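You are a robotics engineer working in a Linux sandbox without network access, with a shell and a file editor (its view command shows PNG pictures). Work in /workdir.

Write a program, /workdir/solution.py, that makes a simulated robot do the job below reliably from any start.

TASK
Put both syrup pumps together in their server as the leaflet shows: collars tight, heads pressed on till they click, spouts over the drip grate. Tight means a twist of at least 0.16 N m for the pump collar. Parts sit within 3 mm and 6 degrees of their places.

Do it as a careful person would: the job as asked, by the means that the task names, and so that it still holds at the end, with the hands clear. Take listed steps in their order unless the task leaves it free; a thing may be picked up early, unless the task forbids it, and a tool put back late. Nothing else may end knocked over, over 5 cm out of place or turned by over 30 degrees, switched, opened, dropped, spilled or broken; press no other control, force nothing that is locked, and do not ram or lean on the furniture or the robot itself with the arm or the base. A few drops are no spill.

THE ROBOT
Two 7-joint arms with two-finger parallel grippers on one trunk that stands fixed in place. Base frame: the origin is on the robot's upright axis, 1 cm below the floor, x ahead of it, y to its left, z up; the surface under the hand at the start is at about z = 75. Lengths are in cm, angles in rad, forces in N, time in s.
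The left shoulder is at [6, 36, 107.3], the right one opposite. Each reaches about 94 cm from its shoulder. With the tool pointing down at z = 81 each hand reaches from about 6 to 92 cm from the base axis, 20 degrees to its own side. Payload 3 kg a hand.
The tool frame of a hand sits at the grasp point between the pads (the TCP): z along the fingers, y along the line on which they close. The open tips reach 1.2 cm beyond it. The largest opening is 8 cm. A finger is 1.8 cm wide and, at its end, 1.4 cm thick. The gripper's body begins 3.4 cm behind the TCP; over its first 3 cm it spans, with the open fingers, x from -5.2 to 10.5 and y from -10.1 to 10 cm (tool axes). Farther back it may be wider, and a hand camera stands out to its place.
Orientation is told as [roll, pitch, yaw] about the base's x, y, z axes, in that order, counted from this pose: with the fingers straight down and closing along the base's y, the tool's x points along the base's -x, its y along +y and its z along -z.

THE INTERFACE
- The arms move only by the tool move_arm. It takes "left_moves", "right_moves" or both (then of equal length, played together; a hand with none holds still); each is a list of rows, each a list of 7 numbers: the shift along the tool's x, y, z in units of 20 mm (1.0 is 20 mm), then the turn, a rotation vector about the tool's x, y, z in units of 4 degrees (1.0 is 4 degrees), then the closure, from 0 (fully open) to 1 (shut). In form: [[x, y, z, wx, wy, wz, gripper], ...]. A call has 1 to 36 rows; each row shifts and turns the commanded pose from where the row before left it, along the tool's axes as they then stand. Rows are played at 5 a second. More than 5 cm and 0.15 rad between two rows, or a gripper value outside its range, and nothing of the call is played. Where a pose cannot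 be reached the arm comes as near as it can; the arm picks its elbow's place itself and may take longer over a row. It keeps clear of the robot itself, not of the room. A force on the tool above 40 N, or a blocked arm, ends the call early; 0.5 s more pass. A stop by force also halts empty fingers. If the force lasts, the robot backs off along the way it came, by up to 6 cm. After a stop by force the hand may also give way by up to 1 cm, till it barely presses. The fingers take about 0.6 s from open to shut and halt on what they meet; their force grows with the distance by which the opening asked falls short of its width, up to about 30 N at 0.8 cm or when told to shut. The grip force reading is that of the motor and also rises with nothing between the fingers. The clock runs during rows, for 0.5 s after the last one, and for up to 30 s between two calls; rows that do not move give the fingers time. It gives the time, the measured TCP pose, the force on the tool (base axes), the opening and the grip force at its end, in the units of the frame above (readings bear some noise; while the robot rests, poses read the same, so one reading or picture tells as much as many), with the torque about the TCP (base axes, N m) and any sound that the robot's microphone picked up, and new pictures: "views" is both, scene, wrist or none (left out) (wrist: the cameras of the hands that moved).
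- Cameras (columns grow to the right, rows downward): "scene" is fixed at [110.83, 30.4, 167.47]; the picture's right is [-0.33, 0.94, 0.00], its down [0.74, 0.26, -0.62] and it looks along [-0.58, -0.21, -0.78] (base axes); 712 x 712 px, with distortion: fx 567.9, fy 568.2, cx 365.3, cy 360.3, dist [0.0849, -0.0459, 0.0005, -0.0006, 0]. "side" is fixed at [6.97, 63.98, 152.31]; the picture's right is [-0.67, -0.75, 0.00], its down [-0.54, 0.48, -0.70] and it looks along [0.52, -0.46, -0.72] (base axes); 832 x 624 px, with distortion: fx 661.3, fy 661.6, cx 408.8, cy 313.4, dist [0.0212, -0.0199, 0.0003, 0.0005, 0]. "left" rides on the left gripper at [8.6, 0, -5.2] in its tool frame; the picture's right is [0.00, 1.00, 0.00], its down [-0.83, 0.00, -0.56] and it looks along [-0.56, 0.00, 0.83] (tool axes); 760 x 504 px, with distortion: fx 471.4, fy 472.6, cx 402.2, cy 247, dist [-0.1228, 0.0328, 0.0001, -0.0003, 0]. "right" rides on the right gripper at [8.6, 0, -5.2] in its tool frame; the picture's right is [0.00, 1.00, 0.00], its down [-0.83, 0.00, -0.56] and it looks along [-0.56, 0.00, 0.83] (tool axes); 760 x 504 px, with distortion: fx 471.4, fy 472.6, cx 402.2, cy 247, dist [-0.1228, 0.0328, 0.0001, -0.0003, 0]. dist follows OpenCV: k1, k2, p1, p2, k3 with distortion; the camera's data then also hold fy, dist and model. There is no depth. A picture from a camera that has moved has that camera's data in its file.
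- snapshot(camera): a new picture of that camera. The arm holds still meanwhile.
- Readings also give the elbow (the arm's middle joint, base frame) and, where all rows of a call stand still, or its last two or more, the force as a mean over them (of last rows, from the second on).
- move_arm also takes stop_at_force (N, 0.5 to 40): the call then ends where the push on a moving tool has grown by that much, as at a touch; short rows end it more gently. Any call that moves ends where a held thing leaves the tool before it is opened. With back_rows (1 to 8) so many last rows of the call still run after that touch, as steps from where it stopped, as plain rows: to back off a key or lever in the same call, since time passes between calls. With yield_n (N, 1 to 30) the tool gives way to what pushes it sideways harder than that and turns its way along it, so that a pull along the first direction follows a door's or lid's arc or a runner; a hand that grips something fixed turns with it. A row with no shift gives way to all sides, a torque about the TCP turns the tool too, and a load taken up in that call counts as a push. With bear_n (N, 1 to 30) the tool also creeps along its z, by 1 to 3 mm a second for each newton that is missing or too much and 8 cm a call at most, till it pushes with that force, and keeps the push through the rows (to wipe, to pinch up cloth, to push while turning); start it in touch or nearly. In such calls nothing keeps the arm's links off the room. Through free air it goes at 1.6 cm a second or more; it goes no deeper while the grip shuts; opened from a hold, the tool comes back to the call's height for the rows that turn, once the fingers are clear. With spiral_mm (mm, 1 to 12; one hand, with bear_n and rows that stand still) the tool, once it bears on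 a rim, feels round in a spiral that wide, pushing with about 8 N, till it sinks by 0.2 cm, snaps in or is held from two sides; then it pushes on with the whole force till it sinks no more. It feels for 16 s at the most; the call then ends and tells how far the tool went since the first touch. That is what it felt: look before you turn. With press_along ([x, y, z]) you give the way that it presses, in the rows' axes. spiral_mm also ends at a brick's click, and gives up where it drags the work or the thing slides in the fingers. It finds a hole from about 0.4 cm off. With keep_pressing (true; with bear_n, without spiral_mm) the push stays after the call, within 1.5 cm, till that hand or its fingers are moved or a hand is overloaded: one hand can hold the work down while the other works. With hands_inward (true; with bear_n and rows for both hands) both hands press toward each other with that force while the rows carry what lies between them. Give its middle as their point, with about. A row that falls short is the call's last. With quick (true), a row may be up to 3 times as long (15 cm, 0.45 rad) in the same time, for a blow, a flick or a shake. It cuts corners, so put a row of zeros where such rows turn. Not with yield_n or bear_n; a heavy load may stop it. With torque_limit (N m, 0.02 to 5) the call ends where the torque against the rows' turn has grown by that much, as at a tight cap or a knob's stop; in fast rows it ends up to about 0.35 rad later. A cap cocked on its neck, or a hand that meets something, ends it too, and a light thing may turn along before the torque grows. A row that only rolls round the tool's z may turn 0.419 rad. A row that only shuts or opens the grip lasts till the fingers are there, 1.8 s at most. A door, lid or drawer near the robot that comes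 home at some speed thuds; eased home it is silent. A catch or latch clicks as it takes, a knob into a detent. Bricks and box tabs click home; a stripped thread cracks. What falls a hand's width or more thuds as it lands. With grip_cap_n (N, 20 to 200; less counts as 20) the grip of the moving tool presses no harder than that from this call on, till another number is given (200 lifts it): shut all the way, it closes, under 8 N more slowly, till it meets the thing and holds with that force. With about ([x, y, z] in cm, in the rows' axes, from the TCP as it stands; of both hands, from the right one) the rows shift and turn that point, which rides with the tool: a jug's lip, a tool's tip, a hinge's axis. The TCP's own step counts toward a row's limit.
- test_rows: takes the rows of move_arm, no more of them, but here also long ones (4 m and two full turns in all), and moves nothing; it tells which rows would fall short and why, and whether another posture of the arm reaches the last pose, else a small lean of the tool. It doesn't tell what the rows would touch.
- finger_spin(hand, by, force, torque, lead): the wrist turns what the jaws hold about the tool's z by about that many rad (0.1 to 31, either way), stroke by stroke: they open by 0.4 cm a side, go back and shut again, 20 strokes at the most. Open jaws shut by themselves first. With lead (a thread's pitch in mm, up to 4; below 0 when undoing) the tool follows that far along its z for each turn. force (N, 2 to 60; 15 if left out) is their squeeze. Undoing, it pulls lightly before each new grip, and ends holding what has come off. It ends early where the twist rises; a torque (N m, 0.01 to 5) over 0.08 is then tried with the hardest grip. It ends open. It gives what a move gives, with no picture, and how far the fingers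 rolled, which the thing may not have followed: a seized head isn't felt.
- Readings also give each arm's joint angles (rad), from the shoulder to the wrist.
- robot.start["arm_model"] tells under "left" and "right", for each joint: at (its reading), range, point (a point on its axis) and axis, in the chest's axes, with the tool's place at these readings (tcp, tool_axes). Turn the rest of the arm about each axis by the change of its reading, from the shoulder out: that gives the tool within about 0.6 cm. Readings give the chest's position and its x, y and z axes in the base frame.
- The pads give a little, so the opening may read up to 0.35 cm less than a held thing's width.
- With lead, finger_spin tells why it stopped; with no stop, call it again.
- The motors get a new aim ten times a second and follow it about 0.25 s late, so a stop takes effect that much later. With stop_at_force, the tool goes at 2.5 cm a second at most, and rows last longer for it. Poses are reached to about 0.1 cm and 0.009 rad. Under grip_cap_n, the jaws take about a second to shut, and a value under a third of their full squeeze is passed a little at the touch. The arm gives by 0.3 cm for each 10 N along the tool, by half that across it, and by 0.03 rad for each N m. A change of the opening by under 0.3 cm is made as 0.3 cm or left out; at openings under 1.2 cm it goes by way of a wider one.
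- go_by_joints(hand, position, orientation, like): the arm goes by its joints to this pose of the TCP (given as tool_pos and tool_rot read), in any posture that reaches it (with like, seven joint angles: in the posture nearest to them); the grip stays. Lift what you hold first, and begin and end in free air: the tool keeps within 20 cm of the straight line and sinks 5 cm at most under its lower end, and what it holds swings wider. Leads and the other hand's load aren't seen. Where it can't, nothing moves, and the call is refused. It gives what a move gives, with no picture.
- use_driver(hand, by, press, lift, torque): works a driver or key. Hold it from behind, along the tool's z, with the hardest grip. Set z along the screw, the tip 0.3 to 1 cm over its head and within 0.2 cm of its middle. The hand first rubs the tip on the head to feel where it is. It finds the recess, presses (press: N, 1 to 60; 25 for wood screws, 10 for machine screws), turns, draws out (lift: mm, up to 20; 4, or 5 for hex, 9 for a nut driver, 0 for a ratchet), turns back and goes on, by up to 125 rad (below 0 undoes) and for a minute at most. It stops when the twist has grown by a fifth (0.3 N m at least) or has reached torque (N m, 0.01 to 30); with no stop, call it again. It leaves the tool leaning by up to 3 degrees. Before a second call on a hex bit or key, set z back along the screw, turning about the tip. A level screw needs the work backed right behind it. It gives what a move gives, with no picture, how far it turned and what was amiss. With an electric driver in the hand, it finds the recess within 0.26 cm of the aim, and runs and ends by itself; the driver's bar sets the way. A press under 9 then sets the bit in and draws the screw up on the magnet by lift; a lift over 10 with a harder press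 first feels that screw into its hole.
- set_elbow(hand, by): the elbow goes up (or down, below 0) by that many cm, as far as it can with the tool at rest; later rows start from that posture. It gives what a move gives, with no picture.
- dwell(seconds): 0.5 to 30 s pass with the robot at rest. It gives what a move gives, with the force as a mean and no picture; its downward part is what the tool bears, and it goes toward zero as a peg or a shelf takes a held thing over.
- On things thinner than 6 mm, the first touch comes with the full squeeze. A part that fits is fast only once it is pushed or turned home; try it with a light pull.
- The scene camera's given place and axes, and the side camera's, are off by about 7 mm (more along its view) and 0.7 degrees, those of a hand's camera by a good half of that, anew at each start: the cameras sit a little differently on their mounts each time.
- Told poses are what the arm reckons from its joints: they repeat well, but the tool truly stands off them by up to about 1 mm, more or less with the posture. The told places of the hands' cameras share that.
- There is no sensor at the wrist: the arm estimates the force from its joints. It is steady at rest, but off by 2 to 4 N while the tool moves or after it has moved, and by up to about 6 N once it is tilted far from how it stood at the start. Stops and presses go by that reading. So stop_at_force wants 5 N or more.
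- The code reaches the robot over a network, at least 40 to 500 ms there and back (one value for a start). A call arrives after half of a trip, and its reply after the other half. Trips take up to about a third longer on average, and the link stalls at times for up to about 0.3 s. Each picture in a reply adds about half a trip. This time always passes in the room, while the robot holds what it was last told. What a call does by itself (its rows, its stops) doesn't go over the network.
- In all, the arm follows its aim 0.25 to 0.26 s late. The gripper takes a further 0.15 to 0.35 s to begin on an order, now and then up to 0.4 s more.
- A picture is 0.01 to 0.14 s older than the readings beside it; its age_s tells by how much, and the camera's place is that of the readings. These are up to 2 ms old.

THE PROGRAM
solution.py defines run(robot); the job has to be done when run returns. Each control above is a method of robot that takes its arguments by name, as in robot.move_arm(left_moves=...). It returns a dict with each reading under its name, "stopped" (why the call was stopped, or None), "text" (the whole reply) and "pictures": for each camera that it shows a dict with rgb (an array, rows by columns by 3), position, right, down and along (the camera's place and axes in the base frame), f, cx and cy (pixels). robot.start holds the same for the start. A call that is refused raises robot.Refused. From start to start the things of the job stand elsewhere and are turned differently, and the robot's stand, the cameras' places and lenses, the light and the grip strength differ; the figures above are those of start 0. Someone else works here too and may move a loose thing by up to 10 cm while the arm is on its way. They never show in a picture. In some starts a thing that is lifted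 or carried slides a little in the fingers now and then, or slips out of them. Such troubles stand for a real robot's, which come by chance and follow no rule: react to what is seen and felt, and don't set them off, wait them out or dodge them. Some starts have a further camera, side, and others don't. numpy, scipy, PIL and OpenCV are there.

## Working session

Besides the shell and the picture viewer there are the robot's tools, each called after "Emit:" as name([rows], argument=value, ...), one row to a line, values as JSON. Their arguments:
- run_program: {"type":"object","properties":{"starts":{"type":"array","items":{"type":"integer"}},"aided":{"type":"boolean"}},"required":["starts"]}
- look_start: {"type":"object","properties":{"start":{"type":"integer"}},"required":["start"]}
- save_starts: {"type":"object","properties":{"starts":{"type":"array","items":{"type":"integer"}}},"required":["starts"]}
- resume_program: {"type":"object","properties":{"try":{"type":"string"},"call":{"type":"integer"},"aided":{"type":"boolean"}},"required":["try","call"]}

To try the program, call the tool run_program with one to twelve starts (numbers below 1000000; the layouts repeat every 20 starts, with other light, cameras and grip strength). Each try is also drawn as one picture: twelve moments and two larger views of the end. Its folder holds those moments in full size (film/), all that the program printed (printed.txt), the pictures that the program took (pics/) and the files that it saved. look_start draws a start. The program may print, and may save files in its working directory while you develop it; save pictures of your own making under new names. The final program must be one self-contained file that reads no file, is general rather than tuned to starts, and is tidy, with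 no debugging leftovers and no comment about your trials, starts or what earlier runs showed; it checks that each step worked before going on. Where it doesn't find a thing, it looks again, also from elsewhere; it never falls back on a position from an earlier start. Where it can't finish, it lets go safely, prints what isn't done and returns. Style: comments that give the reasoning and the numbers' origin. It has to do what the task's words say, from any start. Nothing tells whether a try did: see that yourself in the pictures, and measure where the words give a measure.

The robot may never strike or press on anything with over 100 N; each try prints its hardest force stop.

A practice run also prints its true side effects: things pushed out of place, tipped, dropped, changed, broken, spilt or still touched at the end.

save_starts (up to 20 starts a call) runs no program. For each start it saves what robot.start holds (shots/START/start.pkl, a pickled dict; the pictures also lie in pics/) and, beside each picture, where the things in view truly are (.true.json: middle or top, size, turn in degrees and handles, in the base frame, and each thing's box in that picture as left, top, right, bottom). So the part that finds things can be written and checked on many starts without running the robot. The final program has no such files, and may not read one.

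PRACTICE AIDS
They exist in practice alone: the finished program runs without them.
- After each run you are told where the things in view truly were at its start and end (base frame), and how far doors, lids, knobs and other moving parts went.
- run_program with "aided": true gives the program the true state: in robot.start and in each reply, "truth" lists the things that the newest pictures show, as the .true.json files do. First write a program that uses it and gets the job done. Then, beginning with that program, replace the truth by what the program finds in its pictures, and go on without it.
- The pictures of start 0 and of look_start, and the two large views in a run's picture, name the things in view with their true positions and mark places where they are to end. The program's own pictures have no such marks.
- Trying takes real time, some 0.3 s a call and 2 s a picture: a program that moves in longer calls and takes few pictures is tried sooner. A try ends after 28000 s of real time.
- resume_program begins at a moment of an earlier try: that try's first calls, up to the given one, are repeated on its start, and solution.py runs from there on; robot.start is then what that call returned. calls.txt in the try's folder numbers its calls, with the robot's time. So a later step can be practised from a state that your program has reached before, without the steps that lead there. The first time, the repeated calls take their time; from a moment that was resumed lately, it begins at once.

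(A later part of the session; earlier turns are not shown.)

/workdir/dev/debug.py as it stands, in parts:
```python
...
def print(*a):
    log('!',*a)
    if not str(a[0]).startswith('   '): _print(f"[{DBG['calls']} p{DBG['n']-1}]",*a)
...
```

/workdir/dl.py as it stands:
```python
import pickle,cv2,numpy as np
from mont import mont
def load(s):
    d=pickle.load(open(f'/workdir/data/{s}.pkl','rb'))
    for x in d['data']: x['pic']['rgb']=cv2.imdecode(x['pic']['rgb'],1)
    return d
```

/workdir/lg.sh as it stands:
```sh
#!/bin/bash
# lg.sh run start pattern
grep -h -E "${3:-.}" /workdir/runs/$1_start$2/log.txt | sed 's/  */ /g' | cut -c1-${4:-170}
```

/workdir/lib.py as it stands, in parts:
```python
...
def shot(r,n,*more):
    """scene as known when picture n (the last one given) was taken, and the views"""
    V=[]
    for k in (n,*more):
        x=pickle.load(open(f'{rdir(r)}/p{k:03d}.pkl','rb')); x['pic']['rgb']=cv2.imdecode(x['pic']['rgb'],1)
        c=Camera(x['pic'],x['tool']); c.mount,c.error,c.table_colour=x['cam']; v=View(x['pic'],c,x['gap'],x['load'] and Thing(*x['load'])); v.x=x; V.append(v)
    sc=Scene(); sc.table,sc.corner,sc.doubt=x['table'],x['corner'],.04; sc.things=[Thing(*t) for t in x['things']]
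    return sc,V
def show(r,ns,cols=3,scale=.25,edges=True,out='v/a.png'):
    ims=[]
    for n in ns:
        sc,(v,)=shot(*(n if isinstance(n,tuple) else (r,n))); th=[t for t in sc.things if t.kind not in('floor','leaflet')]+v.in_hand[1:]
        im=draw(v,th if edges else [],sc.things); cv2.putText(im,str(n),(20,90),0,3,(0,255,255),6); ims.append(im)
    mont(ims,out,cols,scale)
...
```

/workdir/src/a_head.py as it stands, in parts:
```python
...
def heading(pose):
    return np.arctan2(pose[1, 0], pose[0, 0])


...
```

```bash
cd /workdir && cat src/c_vision.py
```

```text
# ------------------------------------------------------------------ pictures

# A pixel is described by four logarithmic figures, each less that of the table in the same
# camera, so that exposure and colour cast drop out: light, warmth (red over blue), redness
# (red over green, beyond what goes with the warmth) and fine detail. Anything grey is 0.24
# cooler than the brown table. The ranges hold nine tenths of each material's pixels.
ANY = (-9, 9)
GREY, PLAIN = (-0.31, -0.16), (-0.04, 0.04)
LOOKS = {
    TABLE: ((-0.8, 0.2), (-0.05, 0.14), PLAIN, ANY),
    WHITE: ((0.0, 9), (-0.3, -0.09), PLAIN, ANY),
    BLACK: ((-9, -0.05), GREY, PLAIN, ANY),
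    STEEL: ((0.1, 9), GREY, PLAIN, ANY),
    MIRROR: ((-0.8, 0.7), (-0.5, 0.12), PLAIN, ANY),
    HOLE: ((-9, 0.0), (-0.35, -0.1), PLAIN, ANY),
    HOLLOW: (ANY, (-0.35, -0.1), PLAIN, ANY),
    SHADE: ((-9, 0.15), (-0.3, -0.1), PLAIN, ANY),
    RED: (ANY, (0.25, 9), (0.2, 9), ANY),
    LABEL: (ANY, (0.0, 9), (0.1, 9), ANY),
    BLUE: (ANY, (-0.8, -0.53), (-0.08, 0.04), ANY),
    PEG: ((-9, 0.1), (-0.9, -0.53), (-0.08, 0.04), (0.03, 9)),
    COIL: (ANY, (-0.42, -0.12), PLAIN, (0.06, 9)),
    SHINE: ((0.1, 9), (-0.48, -0.12), PLAIN, (0.04, 9)),
    PAPER: ((0.15, 9), (-0.25, -0.12), PLAIN, ANY),
    FOOD: (ANY, ANY, (-9, -0.12), ANY),
    ANYTHING: (ANY, ANY, ANY, ANY),
    ROBOT: (ANY, ANY, ANY, ANY),
}
LOOK_LOW, LOOK_HIGH = np.array([LOOKS[key] for key in sorted(LOOKS)], np.float32).transpose(2, 0, 1)
LOOK_SPREAD = np.array([0.17, 0.045, 0.05, 0.02], np.float32)


def looks_like(colours, material):
    """From 1 inside the material's ranges to 0 far outside them."""
    excess = np.maximum(LOOK_LOW[material] - colours, colours - LOOK_HIGH[material])
    excess = np.maximum(excess, 0) / LOOK_SPREAD
    return np.exp(-0.5 * np.einsum("...i,...i", excess, excess))


def sample(image, pixels):
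    return cv2.remap(image, pixels.astype(np.float32), None, cv2.INTER_LINEAR,
                     borderMode=cv2.BORDER_REPLICATE)


class Camera:
    """A hand's camera: its lens, how it truly sits on its mount, and how it sees the table."""

    def __init__(self, picture, tool):
        self.focal = np.array([picture["f"], picture.get("fy", picture["f"])])
        self.centre = np.array([picture["cx"], picture["cy"]])
        self.distortion = np.array(picture.get("dist", np.zeros(5)), float)
        self.size = np.array(picture["rgb"].shape[1::-1])
        self.mount = inverse(tool) @ told_pose(picture)
        self.error = np.eye(4)
        self.table_colour = np.zeros(4, np.float32)

    def bend(self, x, y):
        k1, k2, p1, p2, k3 = self.distortion
        square = x * x + y * y
        gain = 1 + square * (k1 + square * (k2 + square * k3))
        return np.stack([x * gain + 2 * p1 * x * y + p2 * (square + 2 * x * x),
                         y * gain + 2 * p2 * x * y + p1 * (square + 2 * y * y)], -1)

    def pixels(self, points):
        depth = np.maximum(points[..., 2], 0.5)
        return self.bend(points[..., 0] / depth, points[..., 1] / depth) * self.focal + self.centre

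    def rays(self, pixels):
        bent = flat = (pixels - self.centre) / self.focal
        for _ in range(6):
            flat = flat + bent - self.bend(*flat.T)
        return unit(np.c_[flat, np.ones(len(flat))])

    @cached_property
    def grid(self):
        """Every second pixel, as a picture, and their rays."""
        pixels = lattice(*[np.arange(0, n, Search.STRIDE) for n in self.size]).swapaxes(0, 1)
        return pixels, self.rays(pixels.reshape(-1, 2))


def told_pose(picture):
    axes = np.transpose([picture["right"], picture["down"], picture["along"]])
    return shift(*picture["position"]) @ turn(rotation_vector(axes))


class View:
    """One picture with the pose of the camera, and of the fingers and their load in it."""

    SCALE = np.float32(4096)  # the figures are kept in 16 bits

    def __init__(self, picture, camera, gap, load=None):
        self.rgb, self.camera, self.told = picture["rgb"], camera, told_pose(picture)
        self.tool = self.told @ inverse(camera.mount)
        self.in_hand = [Thing("fingers", self.tool, fingers(gap, 0.2))]
        if load:
            self.in_hand.append(Thing(load.kind, self.tool @ load.pose))
        self.figures = {}

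    @property
    def pose(self):
        return self.told @ self.camera.error

    @property
    def eye(self):
        return self.pose[:3, 3]

    def pixels(self, points):
        return self.camera.pixels(apply(inverse(self.pose), points))

    def rays(self, pixels):
        return self.camera.rays(pixels) @ self.pose[:3, :3].T

    def shows(self, pixels, border=2):
        return ((pixels > border) & (pixels < self.camera.size - 1 - border)).all(-1)

    def may_show(self, thing):
        x, y, z = apply(inverse(self.pose), thing.middle)[0]
        # The picture spans about 45 degrees to either side and 32 degrees up and down.
        return max(abs(x) - z, abs(y) - 0.62 * z) < 1.2 * thing.radius

    def render(self, things):
        """Distance, material and index of the thing that each pixel of the grid should show."""
        pixels, rays = self.camera.grid
        return (found.reshape(pixels.shape[:2])
                for found in cast(things, self.eye, rays @ self.pose[:3, :3].T))

    def colours(self, pixels, blur=1):
        """The four figures of LOOKS at these pixels."""
        if blur not in self.figures:
            def smooth(image, sigma):
                return cv2.GaussianBlur(image, None, sigma * blur)

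            rgb = self.rgb.astype(np.float32) + 8  # keeps the grain of black pixels small
            red, green, blue = cv2.split(np.log(smooth(rgb, 1.2)))
            light = np.log(smooth(rgb.mean(-1), 0.7))
            detail = smooth(abs(light - smooth(light, 2.0)), 2.0)
            figures = cv2.merge([light, red - blue, red - green - 0.55 * (red - blue), detail])
            self.figures[blur] = (figures * self.SCALE).astype(np.int16)
        return sample(self.figures[blur], pixels) / self.SCALE - self.camera.table_colour


class Outline:
    """The edges that a thing should show in one view, and the steps in the picture near them."""

    def __init__(self, thing, view, world, reach):
        self.thing, self.view = thing, view
        pixel_size = norm(thing.middle - view.eye) / view.camera.focal[0]
        step = max(4 * pixel_size, thing.radius / 30)
        # A spring's coils and a ball's highlights only merge into an outline at 1 mm a pixel.
        self.blur = max(1, round(0.1 / pixel_size)) if thing.kind in FAINT else 1
        points, ahead = [], []
        for solid in thing.solids:
            frame = thing.pose @ solid.frame
            local, directions = solid.edges(apply(inverse(frame), view.eye)[0], step)
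            points.append(apply(frame, local))
            ahead.append(apply(frame, local + 0.01 * directions))
        points, ahead = np.vstack(points), np.vstack(ahead)
        shown = view.shows(view.pixels(points), 6)
        points, pixels = points[shown], view.pixels(points[shown])
        normals = unit(view.pixels(ahead[shown]) - pixels)[:, ::-1] * (1, -1)
        rays = np.vstack([unit(points - view.eye), view.rays(pixels - 0.4 * normals),
                          view.rays(pixels + 0.4 * normals)])
        depth, material, _ = (found.reshape(3, -1)
                              for found in cast([*world, *view.in_hand], view.eye, rays))
        real = ((depth[0] > norm(points - view.eye) - 0.1) & (material[1] != material[2])
                & (material != ROBOT).all(0))
        self.points, self.pixels, self.normals = points[real], pixels[real], normals[real]
        self.sides = material[1:, real]
        if real.any():
            # Pixels across the edge for each cm that its point moves along x, y and z.
            moved = view.pixels(self.points[:, None] + 0.01 * np.eye(3)) - self.pixels[:, None]
            self.rates = np.einsum("nij,nj->ni", moved, self.normals) / 0.01 / self.blur
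            self.scale = norm(self.rates)
            self.find_steps(int(reach * self.scale.max()) + 6)

    def find_steps(self, length):
        """Weighs each step across the edge by its height and by the colours on its two sides."""
        offsets = np.arange(-length, length + 1)
        across = self.blur * offsets[:, None] * self.normals[:, None]
        colours = self.view.colours(self.pixels[:, None] + across, self.blur)
        light = np.exp(colours[..., 0])
        # In units of what the table's own mottling gives from one pixel to the next.
        slope = np.hypot(np.gradient(light, axis=1) / light.mean(1, keepdims=True) / 0.008,
                         norm(np.gradient(colours[..., 1:3], axis=1)) / 0.006)
        before, peak, after = slope[:, 2:-4], slope[:, 3:-3], slope[:, 4:-2]
        fits = (looks_like(colours[:, :-6], self.sides[0][:, None])
                * looks_like(colours[:, 6:], self.sides[1][:, None]))
        self.weights = (((peak > before) & (peak >= after)) * peak ** 2 / (peak ** 2 + 16)
                        * (0.1 + 0.9 * fits))
        self.offsets = offsets[3:-3] + np.clip(
            (after - before) / (2 * abs(2 * peak - before - after) + 1e-6), -0.5, 0.5)

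    def match(self, moved, window):
        """Where each edge point is drawn to, how firmly, and the width of its window in pixels."""
        width = np.maximum(window * self.scale, 1.0)
        pull = self.weights * np.exp(-0.5 * ((self.offsets - moved[:, None]) / width[:, None]) ** 2)
        share = pull ** 2 + 1e-12
        return (share * self.offsets).sum(1) / share.sum(1), pull.max(1), width

    def rates_about(self, centre, axes):
        """The edges' movement for shifts along, and turns about, these axes through the centre."""
        return np.c_[self.rates @ axes, np.cross(self.points - centre, self.rates) @ axes]


# How far a pose may be off before the fit, as shifts along and turns about x, y and z.
ON_THE_TABLE = (0.5, 0.5, 0, 0, 0, 0.1)
SIDEWAYS = (0.1, 0.1, 0, 0, 0, 0)
UP_AND_DOWN = (0, 0, 0.5, 0, 0, 0)
ON_THE_MOUNT = (0.4, 0.4, 0.4, 0.007, 0.007, 0.007)


class Scene:
    """What is known of the table and of the things on it."""

    def __init__(self):
        self.table = 74.2  # a first guess from the robot's description; calibrate() measures it
        self.doubt = 0.4  # how far the cameras may be off, until then
        self.corner = None  # the frame at the table's near left corner
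        self.things = []

    def all(self, *kinds):
        return [thing for thing in self.things if thing.kind in kinds]

    @property
    def server(self):
        return self.all("server")[0]

    def with_contents(self, thing):
        return [thing] + [part for part in self.things if part.fitted and thing.kind == "server"]

    def displace(self, thing, way):
        for part in self.with_contents(thing):
            part.pose = shift(*way) @ part.pose

    def without(self, *things):
        return [thing for thing in self.things if thing not in things]

    def ground(self, points):
        """The height of table or drying board under the points."""
        height = np.full(points.shape[:-1], self.table)
        for board in self.all("board"):
            plate = board.solids[0].half
            local = (points[..., :2] - board.position[:2]) @ board.pose[:2, :2]
            height = height + 2 * plate[2] * (abs(local) < plate[:2]).all(-1)
        return height

    def inside_border(self, points):
        """How far the points lie inside the table's edge."""
        ahead, left = np.moveaxis((points[..., :2] - self.corner[:2, 3]) @ self.corner[:2, :2], -1, 0)
        return np.minimum(np.minimum(ahead, TABLE_DEPTH - ahead), -left)

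    def find_table(self, views):
        """Takes the table's colour from the middle of the work area, and its edge from that."""
        # Farther out than this the leaflet hides much of the table.
        cells = lattice(np.arange(5.0, 72), np.arange(-60.0, 85), [self.table])[:, :, 0]
        middle = (abs(cells[..., :2] - (55, 0)) < (18, 50)).all(-1)
        pixels = {view: view.pixels(cells) for view in views}
        for camera in {view.camera for view in views}:
            camera.table_colour += np.median(np.vstack(
                [view.colours(pixels[view])[view.shows(pixels[view]) & middle]
                 for view in views if view.camera is camera]), 0)
        seen = sum(view.shows(pixels[view]) for view in views)
        brown = sum(view.shows(pixels[view]) * looks_like(view.colours(pixels[view]), TABLE)
                    for view in views)
        # Far to the right the floor is lit so warmly that it can pass for the table.
        evidence = ((brown - 0.55 * seen) / (seen + 0.5) * (cells[..., 1] > -30)).ravel()
        cells, best = cells.reshape(-1, 3), -np.inf
        steps = np.arange(-120.0, 120)
        for yaw in np.arange(-0.4, 0.4, 0.01):
            ahead, left = (cells[:, :2] @ turn(Z * yaw)[:2, :2]).T
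            inside = np.histogram2d(-ahead, left, steps, weights=evidence)[0].cumsum(0).cumsum(1)
            if inside.max() > best:
                best, (i, j) = inside.max(), np.unravel_index(inside.argmax(), inside.shape)
                self.corner = turn(Z * yaw) @ shift(-steps[i + 1], steps[j + 1])
        self.things = [Thing(kind, raised(self.corner, self.table)) for kind in SURROUNDINGS]

    def calibrate(self, views):
        """Fits the cameras' mounts and the table's height to the large things in the views."""
        self.find_table(views)
        self.find_missing(views, ("board", "server", "leaflet", "grate", "barrel"))
        self.doubt = 0.04
        for reach in (1.5, 0.5):
            self.fit(self.all(*SHARP_EDGED), views, reach, calibrate=True)
        self.things = self.all(*SURROUNDINGS)
        self.find_missing(views)
        self.fit(self.all(*SHARP_EDGED), views, 0.4, calibrate=True)

    def missing(self):
        return [kind for kind, count in COUNTS.items() if len(self.all(kind)) < count]

    def find_missing(self, views, kinds=None):
        search = Search(self, views)
        for kind in kinds or self.missing():
            search.find(kind, COUNTS[kind] - len(self.all(kind)))

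    def find_again(self, thing, views, *area):
        """Searches the views for a thing that has left its place; True if it is found."""
        group, back = self.with_contents(thing), inverse(thing.pose)
        solids = [solid.moved(back @ part.pose) for part in group for solid in part.solids]
        self.things = self.without(*group)
        found = Search(self, views, *area).find(thing.kind, 1, solids)
        self.things = self.without(*found) + group
        for whole, part in itertools.product(found, group):
            part.pose = whole.pose @ back @ part.pose
        return bool(found)

    def refine(self, thing, views, freedom=ON_THE_TABLE):
        """Fits a thing on the table, which takes its contents along; returns the support."""
        back = inverse(thing.pose)
        support = self.fit([thing], views, 0.8, freedom)
        for part in self.with_contents(thing)[1:]:
            part.pose = thing.pose @ back @ part.pose
        return support

    def support(self, things, views):
        return self.fit(things, views, 0.3, np.zeros(6))

    def vanished(self, view):
        """The things in whose place the view shows the bare table or board."""
        things = [thing for thing in [*self.things, *view.in_hand] if view.may_show(thing)]
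        depth, material, owner = view.render(things)
        colours = view.colours(view.camera.grid[0])
        bare = (np.maximum(looks_like(colours, TABLE), looks_like(colours, BLUE))
                > looks_like(colours, material) + 0.5)
        area = (Search.STRIDE * depth / view.camera.focal[0]) ** 2
        gone = []
        for index, thing in enumerate(things):
            own = (owner == index) & (material != MIRROR)
            # Most of a small thing; of a large one, a strip of 20 square cm.
            if (thing in self.things and not thing.fitted
                    and thing.kind not in ("leaflet", *SURROUNDINGS, *SOFT)
                    and area[own & bare].sum() > min(0.6 * area[own].sum() + 0.25, 20)):
                gone.append(thing)
        return gone

    def fit(self, things, views, reach, freedom=ON_THE_TABLE, axes=np.eye(3), calibrate=False):
        """Moves the things, from up to `reach` off, until their edges lie on the pictures' edges.

        With calibrate, the cameras' mounts and the table's height are fitted along with them.
        Returns the share of the expected edges that the pictures bear out.
        """
        world = self.without(*things) + things
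        cameras = list({view.camera: None for view in views}) if calibrate else []
        block = {owner: slice(6 * k, 6 * k + 6) for k, owner in enumerate(things + cameras)}
        count = 6 * len(block) + 1
        for span in (reach, reach / 3):
            outlines = [Outline(thing, view, world, span) for thing in things for view in views
                        if view.may_show(thing)]
            rates = {line: np.zeros((len(line.points), count))
                     for line in outlines if len(line.points)}
            if not rates:
                return 0.0
            for line, rate in rates.items():
                view = line.view
                rate[:, block[line.thing]] = line.rates_about(line.thing.middle, axes) * freedom
                if calibrate:
                    rate[:, block[view.camera]] = (-line.rates_about(view.eye, view.pose[:3, :3])
                                                   * ON_THE_MOUNT)
                    rate[:, -1] = line.rates[:, 2]
            change = np.zeros(count)
            for window in np.geomspace(span * 0.7, max(span / 8, self.doubt), 7):
                normal, drive = np.eye(count), np.zeros(count)
                for line, rate in rates.items():
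                    target, firmness, width = line.match(rate @ change, window)
                    weighted = rate.T * firmness / width ** 2
                    normal += weighted @ rate
                    drive += weighted @ target
                change = np.linalg.solve(normal, drive)
            for thing in things:
                move, spin = (change[block[thing]] * freedom).reshape(2, 3) @ axes.T
                about = shift(*thing.middle)
                thing.pose = shift(*move) @ about @ turn(spin) @ inverse(about) @ thing.pose
            for camera in cameras:
                move, spin = (change[block[camera]] * ON_THE_MOUNT).reshape(2, 3)
                camera.error = camera.error @ shift(*move) @ turn(spin)
            self.table += change[-1]
            for thing in world:
                thing.pose = raised(thing.pose, change[-1])
        support = np.concatenate([line.match(rate @ change, self.doubt + 0.04)[1]
                                  for line, rate in rates.items()])
        return support.sum() / (len(support) + 3)


class Search:
    """Looks for things in what the known things leave unexplained in a set of views."""

    STRIDE = 2

    def __init__(self, scene, views, centre=(64, -5), half=(46, 75), level=0):
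        """With a level, the search is for things that rest that high up on something else."""
        self.scene, self.views, self.centre, self.half, self.level = scene, views, centre, half, level
        self.colours, self.depth, self.material = {}, {}, {}
        for view in views:
            pixels = view.camera.grid[0]
            self.colours[view] = view.colours(pixels)
            self.depth[view] = np.full(pixels.shape[:2], 999, np.float32)
            self.material[view] = np.full(pixels.shape[:2], TABLE, np.int8)
            self.explain([*scene.things, *view.in_hand], view)

    def explain(self, things, view):
        depth, material, _ = view.render([thing for thing in things if view.may_show(thing)])
        nearer = depth < self.depth[view]
        self.depth[view][nearer], self.material[view][nearer] = depth[nearer], material[nearer]

    def gain(self, view, material):
        """For each pixel: how much better the material fits than what is known there, how much
        that counts, and the known depth. Only the table and the board are plain enough to
        count in full."""
        colours, known = self.colours[view], self.material[view]
        if not self.level:
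            known = np.select([known == TABLE, np.isin(known, (BLUE, PEG))], [TABLE, BLUE], ANYTHING)
        weight = np.where(known == ANYTHING, 0.3, 1).astype(np.float32)
        return cv2.merge([(looks_like(colours, material) - looks_like(colours, known)) * weight,
                          weight, self.depth[view]])

    @staticmethod
    def template(thing):
        """Surface points, with their materials, as often as they show from above."""
        random = np.random.default_rng(0)
        aims = apply(thing.pose, random.uniform(*thing.bounds, (1500, 3)))
        rays = unit(np.c_[random.uniform(-0.6, 0.6, (1500, 2)), -np.ones(1500)])
        depth, material, _ = cast([thing], aims - 60 * rays, rays)
        hits = np.flatnonzero(np.isfinite(depth))[:160]
        return aims[hits] + (depth[hits, None] - 60) * rays[hits], material[hits]

    def evidence(self, points, gains):
        """How much better a material, with these gains, explains the views at these points."""
        total, seen = 0.0, 0.7
        for view in self.views:
            pixels = view.pixels(points)
            gain, weight, depth = cv2.split(sample(gains[view], pixels / self.STRIDE))
            visible = view.shows(pixels) & (depth > norm(points - view.eye))
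            total, seen = total + gain * visible, seen + weight * visible
        return total / seen

    def candidates(self, model, period, count):
        """The best places and turns for a thing that rests as the model does."""
        step = max(0.4, model.radius / 13)
        points, materials = self.template(model)
        margin = int(norm(points[:, :2]).max() / step) + 1
        counts = (np.array(self.half) / step).astype(int)
        cells = self.centre + step * lattice(*[np.arange(-n, n + 1) for n in counts + margin])
        ground, layers = np.maximum(self.scene.ground(cells), self.scene.table + self.level), {}
        keys = list(zip(np.rint(points[:, 2] / (2.5 * step) - 0.01) * 2.5 * step, materials))
        for material in set(materials):
            gains = {view: self.gain(view, material) for view in self.views}
            layers |= {key: self.evidence(np.dstack([cells, ground + key[0]]), gains)
                       for key in set(keys) if key[1] == material}
        poses = [turn(Z * yaw) for yaw in np.arange(0, period + 1e-6, 1.5 / margin)]
        scores = np.zeros((len(poses), *2 * counts + 1), np.float32)
        for score, pose in zip(scores, poses):
            corners = np.rint(apply(pose, points)[:, :2] / step).astype(int) + margin
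            for (i, j), key in zip(corners, keys):
                score += layers[key][i:i + score.shape[0], j:j + score.shape[1]] / len(keys)
        # A thing stands out from its surroundings; a spot on something larger does not.
        around = (1, 4 * margin + 1, 4 * margin + 1)
        scores -= 1.5 * ndimage.uniform_filter(scores.clip(0), around, mode="constant")
        best_nearby = ndimage.maximum_filter(scores, 7, mode=("wrap", "nearest", "nearest"))
        peaks = np.argwhere((scores == best_nearby) & (scores > 0.03))
        for k, i, j in sorted(peaks, key=lambda peak: -scores[tuple(peak)])[:count]:
            cell = i + margin, j + margin
            pose = shift(*cells[cell], ground[cell]) @ poses[k] @ model.pose
            yield scores[k, i, j], Thing(model.kind, pose, model.solids)

    def find(self, kind, count=1, solids=None):
        """Adds up to `count` things of this kind to the scene, and returns them."""
        rated, found = [], []
        for rest, period in RESTS[kind]:
            for score, thing in self.candidates(Thing(kind, rest, solids), period, count + 4):
                reach = 0.5 + thing.radius / 12 + 2 * self.scene.doubt
                rated.append((score, self.scene.fit([thing], self.views, reach), thing))
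        for score, support, thing in sorted(rated, key=lambda entry: -entry[0] * entry[1]):
            apart = all(norm(thing.middle - other.middle) > 1.5
                        and norm(thing.position - other.position) > 1.5 for other in found)
            if len(found) < count and apart and is_convincing(kind, score, support):
                found.append(thing)
        self.scene.things += found
        for view in self.views:
            self.explain(found, view)
        return found


def is_convincing(kind, score, support):
    """True things score from 0.2 and show 0.3 to 0.8 of their edges; chance patterns reach either
    figure, but seldom both."""
    return score > 0.2 if kind in SOFT else support > 0.27 and score * support > 0.08
```

```bash
cd /workdir && cat lib.py | head -70; ./lg.sh 038 66 '^\[(3[89][0-9]|4[0-5][0-9]) ' 220 | head -60
```

```text
import glob
exec(''.join(open(f).read() for f in sorted(glob.glob('/workdir/src/*.py'))))
from dl import *
np.set_printoptions(precision=2,suppress=True,linewidth=200)
NAMES='TABLE WHITE BLACK STEEL MIRROR HOLE SHADE RED LABEL BLUE COIL PAPER FOOD ROBOT'.split()
def kind_of(t):
    if 'leaflet' in t['name']: return 'leaflet'
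    return {'syrup server':'server','drip grate':'grate','valve ball':'ball','drying board':'board','syrup pump leaflet':'leaflet','wrapped waffle':'waffle','applesauce cup':'cup'}.get(t['name'],t['name'].replace('pump ',''))
def from_truth(t):
    k=kind_of(t)
    if k not in SHAPES: return None
    P=shift(t['centre'][0],t['centre'][1],t['foot_top_z'][0])@turn(Z*np.radians(t['yaw']))
    if k=='head': P=P@shift(y=4.2,z=.1)
    if k=='ball': P=shift(*t['centre'])@shift(z=-.8)
    x=Thing(k,P); x.t=t; x.lying=k!='ball' and t['tilt']>30
    return x
def views_of(d):
    cams={}; V=[]
    for x in d['data']:
        if x['hand'] not in cams: cams[x['hand']]=Camera(x['pic'],x['tool'])
        v=View(x['pic'],cams[x['hand']],x['gap']); v.x=x; v.hand=x['hand']; v.tag=x['tag']; V.append(v)
    return cams,V
def truth_of(V):
    seen={}
    for v in V:
        for t in v.x['truth']: seen[t['name'],tuple(np.round(t['centre']))]=t
    return [x for x in map(from_truth,seen.values()) if x]
def err(th,T):
    c=[t for t in T if t.kind==th.kind]
    if not c: return np.full(3,99.),99,None
    f=lambda t:(apply(th.pose,Z*th.bounds[1,2]/2)[0]-t.t['centre']) if t.lying else th.position-t.position
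    t=min(c,key=lambda t:norm(f(t))); per=RESTS[th.kind][0][1]
    a=np.degrees(wrap(np.arctan2(th.pose[1,0],th.pose[0,0])-np.radians(t.t['yaw']),per)) if per and not t.lying else 0
    if t.lying!=(th.pose[2,2]<.7): a=90
    return f(t),a,t
def draw(v,things,world=None,crop=None,size=None):
    k=3; im=cv2.resize(v.rgb[...,::-1].copy(),None,fx=k,fy=k,interpolation=cv2.INTER_CUBIC)
    for t in things:
        if not v.may_show(t): continue
        o=Outline(t,v,world or things,.3)
        if not len(o.points): continue
        w=o.match(np.zeros(len(o.points)),.04)[1]
        for p,x in zip(o.pixels,w): cv2.circle(im,tuple(np.rint((p+.5)*k-.5).astype(int).tolist()),2 if crop is not None else 4,(0,255,0) if x>.3 else (0,0,255),-1)
    if crop is not None:
        c=(v.pixels(crop.middle)[0]+.5)*k; r=int(max(crop.radius*1.25,2)*470/norm(crop.middle-v.eye)*k)
        im=cv2.resize(cv2.getRectSubPix(im,(2*r,2*r),tuple(c.tolist())),(size,size),interpolation=cv2.INTER_AREA)
    return im
def restore(s):
    d=load(s); cams,V=views_of(d); r=pickle.load(open(f'/workdir/data/sv{s}.pkl','rb')); sc=Scene(); sc.doubt=.04; sc.table=r['table']; sc.corner=r['border']; sc.things=[Thing(*t) for t in r['things']]
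    for h,c in cams.items(): c.error,c.table_colour=r['cams'][h]
    return d,cams,V,sc
def topdown(sc,V,T=(),k=3):
    G=lattice(np.arange(120,5,-1/k),np.arange(80,-90,-1/k),[sc.table])[:,:,0]; A=[]
    for v in V:
        p=v.pixels(G); a=sample(v.rgb,p).astype(np.float32); a[~v.shows(p)]=np.nan; A.append(a)
    import warnings; warnings.simplefilter('ignore')
    im=np.nan_to_num(np.nanmedian(A,0))[...,::-1].astype(np.uint8).copy()
    im[abs(sc.inside_border(G))<.2]=(0,255,255); f=lambda p:(int((80-p[1])*k),int((120-p[0])*k))
    for t in sc.things:
        P=apply(t.pose,lattice(*t.bounds.T).reshape(-1,3)); cv2.polylines(im,[cv2.convexHull(np.array([f(p) for p in P]))],True,(0,255,0))
    for t in T: cv2.circle(im,f(t.position),2,(255,0,255),-1)
    return im
def rdir(r): return glob.glob(f'/workdir/runs/{r}*')[0] if '_' not in r else '/workdir/runs/'+r.replace('_','_start')
def shot(r,n,*more):
    """scene as known when picture n (the last one given) was taken, and the views"""
    V=[]
    for k in (n,*more):
        x=pickle.load(open(f'{rdir(r)}/p{k:03d}.pkl','rb')); x['pic']['rgb']=cv2.imdecode(x['pic']['rgb'],1)
        c=Camera(x['pic'],x['tool']); c.mount,c.error,c.table_colour=x['cam']; v=View(x['pic'],c,x['gap'],x['load'] and Thing(*x['load'])); v.x=x; V.append(v)
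    sc=Scene(); sc.table,sc.corner,sc.doubt=x['table'],x['corner'],.04; sc.things=[Thing(*t) for t in x['things']]
[385 p79] found ball p77 [52.73 3.18 1.09] [-0.17 -0.02 -0.08] a0.0 t38/0
[385 p79] pick plunger right [58. -4. 74.42] lean 0.0 
[398 p81] . r stop7 z 7.81 off [-0. -0.05 0.01] F [ 0.7 -1.2 0.1] gap 2.71 
[399 p81] . r grip200 z 7.8 off [ 0.01 -0.05 -0. ] F [ 0.2 -1.3 0.2] gap 1.39 
[399 p81] picked plunger [0.07 0.07 0.08] a0.0 t0/0 30.5
[399 p81] put_down plunger
[404 p82] load plunger None [-0.04 0.09 0.11] a0.0 t1/0 -> [-0.03 0.11 -0.02] a0.0 t1/0
[406 p82] . r stop7 z 7.78 off [-0. -0.04 0.31] F [ 2.3 -2. -0.6] gap 1.39 STOP 9 /9 
[407 p82] . r stop7 z 7.78 off [-0. -0.03 0.31] F [ 1.8 -2.3 0. ] gap 1.39 STOP 2 /2 
[408 p82] pick ball right [52.73 3.18 74.42] lean 0.8 
[415 p83] . r z 11.67 off [0.01 0.02 3.4 ] F [1. 0.7 3.1] gap 2.97 stopped in row 4 (right hand): the force on the tool passed its limit at 60 N (the readings are from after the stop); the commanded pose is now the me 
[418 p83] . r z 11.66 off [0.1 0.03 3.39] F [ 1. -1.1 4.8] gap 2.97 stopped in row 5 (right hand): the force on the tool passed its limit at 61 N (the readings are from after the stop); the commanded pose is now the me 
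[418 p83] ! ball: stopped in row 5 (right hand): the force on the tool passed its limit at 61 N (the readings are from after the stop); the commanded pose is now the measured one
[418 p83] push ball left [8. 0. 0.] 0.8
[429 p84] . l stop7 z 2.46 off [0.07 0.1 0.01] F [ 3.5 -1.4 3.8] gap 0.0 
[430 p84] . l stop7 z 2.58 off [-1.5 0.22 0.13] F [ 2.2 -5.2 1.5] gap 0.0 STOP 31/36 
[431 p84] . l stop7 z 2.54 off [0.09 0.39 0.09] F [ 0.9 -5.3 1.6] gap 0.0 
[432 p84] ! ball: the ball was pushed, so that the ball can be taken
[443 p87] found ball p85 [54.43 3.84 1.09] [-0.17 0.04 -0.08] a0.0 t90/0
[443 p87] push ball left [4. 0. 0.] 0.8
[445 p87] . l z 11.53 off [-0.03 0.01 4.08] F [ 1.9 -5.4 5.5] gap 1.32 stopped in row 4 (left hand): the force on the tool passed its limit at 40 N (the readings are from after the stop); the commanded pose is now the me
[448 p87] . l z 11.32 off [-0.02 -0.1 3.87] F [ 0.8 -3.2 2.9] gap 1.3 stopped in row 7 (left hand): the force on the tool passed its limit at 40 N (the readings are from after the stop); the commanded pose is now the mea
[448 p87] ! ball: stopped in row 7 (left hand): the force on the tool passed its limit at 40 N (the readings are from after the stop); the commanded pose is now the measured one
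[448 p87] push server left [0.07 4. 0. ] 0.0
[455 p88] . l stop7 z 10.9 off [ 0.04 0.03 -0. ] F [ 1.4 -0.5 2.5] gap 0.0 
[456 p88] . l stop33 z 10.98 off [-0.24 -0.8 0.08] F [ 0.4 -19.9 0.7] gap 0.0 
[457 p88] ! ball: the server was pushed, so that the ball can be taken
```

```bash
cd /workdir && sed -n '408,420p;440,450p' runs/038_start66/calls.txt | cut -c1-400
```

```text
408 682.7 s move_arm
409 684.6 s move_arm
410 687.0 s go_by_joints
411 688.8 s move_arm
412 690.0 s dwell
413 690.1 s snapshot
414 693.2 s go_by_joints
415 694.7 s move_arm
416 695.8 s move_arm
417 696.9 s go_by_joints
418 698.6 s move_arm
419 702.8 s move_arm
420 705.7 s go_by_joints
440 746.4 s snapshot
441 751.9 s go_by_joints
442 753.2 s dwell
443 753.3 s snapshot
444 758.9 s go_by_joints
445 760.2 s move_arm
446 761.4 s move_arm
447 762.4 s go_by_joints
448 764.4 s move_arm
449 785.7 s move_arm
450 787.5 s go_by_joints
```

```bash
cd /workdir && sed -n '70,120p' lib.py; cat > t60.py <<'E'
from lib import *
sc,V=shot('038_66',83)
for t in sc.things: print(t.kind,t.position-Z*sc.table,np.degrees(heading(t.pose)).round(),t.fitted)
for t in V[0].x['truth']: print(t['name'],t['centre'],t['yaw'],t['tilt'],t['foot_top_z'])
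show('038_66',[83,84,85,87],2,.7,True)
E
python3 t60.py | cut -c1-150; ls runs/038_start66 | grep -v '^p[0-9]' | head -30; ls runs/038_start66/film
```

```text
    sc=Scene(); sc.table,sc.corner,sc.doubt=x['table'],x['corner'],.04; sc.things=[Thing(*t) for t in x['things']]
    return sc,V
def show(r,ns,cols=3,scale=.25,edges=True,out='v/a.png'):
    ims=[]
    for n in ns:
        sc,(v,)=shot(*(n if isinstance(n,tuple) else (r,n))); th=[t for t in sc.things if t.kind not in('floor','leaflet')]+v.in_hand[1:]
        im=draw(v,th if edges else [],sc.things); cv2.putText(im,str(n),(20,90),0,3,(0,255,255),6); ims.append(im)
    mont(ims,out,cols,scale)
def survey_of(r,ns=range(2,16)):
    sc,V=shot(r,*ns); cams={}
    for v in V: v.camera=cams.setdefault(v.x['hand'],v.camera); v.hand=v.x['hand']
    return cams,V
def cerr(cams): return ' '.join(f"{h[0]}{c.error[:3,3]}{np.degrees(rotation_vector(c.error))}" for h,c in cams.items())
def first(r):
    """scene after the survey of a run, with the survey's views"""
    sc,V=shot(r,*range(2,16),16); V=V[:-1]; st=pickle.load(open(sorted(glob.glob(rdir(r)+'/state*.pkl'),key=lambda f:(len(f),f))[0],'rb')); sc.things=[Thing(*t) for t in st['things']]
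    for v in V: v.camera.error,v.camera.table_colour=st['cams'][v.x['hand']=='right'][:2]
    return sc,V
floor [22.38 62.23  0.  ] 1.0 None
neighbour [22.38 62.23  0.  ] 1.0 None
board [ 46.82 -17.8    0.  ] -97.0 None
server [49.06 16.59  0.  ] -91.0 None
leaflet [80.04 -0.29  0.  ] -94.0 None
head [33.95 25.09  0.  ] -146.0 None
head [47.69 55.32  0.  ] -35.0 None
cup [ 36.66 -44.84   0.  ] 0.0 None
waffle [ 49.29 -43.75   0.  ] -10.0 None
collar [71.39 36.58  0.  ] 0.0 None
collar [30.04 47.72  0.  ] 0.0 None
spring [65.43 -8.6   0.  ] -0.0 None
spring [ 50.39 -13.62   0.8 ] 0.0 None
grate [43.07 16.78  0.9 ] -91.0 (0, -5.9)
barrel [52.89 22.14  1.82] -2.0 (-5.6, 3.7)
plunger [63.31 12.35  0.  ] -0.0 None
barrel [52.65 10.84  1.81] 89.0 (5.6, 3.7)
ball [52.89 22.14  3.  ] -1.0 (-5.6, 3.7)
ball [52.73  3.18  0.  ] 0.0 None
plunger [30. 16.  0.] 0.0 None
syrup server [49.1, 16.6, 80.1] -91.0 0 [74.5, 85.7]
drip grate [43.1, 16.8, 76.3] -91.0 0 [75.4, 77.2]
pump barrel [52.7, 10.9, 82.1] 89.0 0 [76.3, 87.9]
valve ball [52.9, 3.2, 75.3] 11.0 38 [74.1, 76.6]
pump spring [65.5, -8.6, 76.8] 30.0 0 [74.5, 79.0]
pump plunger [63.4, 12.3, 78.9] -21.0 0 [74.5, 83.3]
pump barrel [52.9, 22.1, 82.1] 178.0 0 [76.3, 87.9]
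valve ball [53.0, 22.1, 78.3] 15.0 8 [77.4, 79.3]
pump spring [50.4, -13.6, 77.6] 129.0 0 [75.3, 79.8]
pump plunger [30.0, 16.0, 78.9] 93.0 0 [74.5, 83.3]
pump collar [30.1, 47.7, 75.6] -135.0 0 [74.5, 76.7]
pump head [31.7, 28.5, 75.9] -146.0 1 [74.4, 77.3]
pump collar [71.5, 36.6, 75.6] 29.0 0 [74.5, 76.7]
pump head [45.4, 51.9, 75.9] -35.0 1 [74.4, 77.3]
drying board [46.9, -17.8, 75.5] -97.0 0 [74.5, 76.5]
syrup pump leaflet [80.0, -0.3, 87.8] -94.0 0 [74.5, 101.1]
calls.txt
film
film.png
log.txt
pics
printed.txt
solution.py
state1005.pkl
state1094.pkl
state186.pkl
state241.pkl
state308.pkl
state360.pkl
state49.pkl
state498.pkl
state569.pkl
state628.pkl
state689.pkl
state752.pkl
state850.pkl
00_0s.png
01_47s.png
02_128s.png
03_202s.png
04_324s.png
05_497s.png
06_800s.png
07_988s.png
08_1216s.png
09_1504s.png
10_1849s.png
11_2188s.png
```

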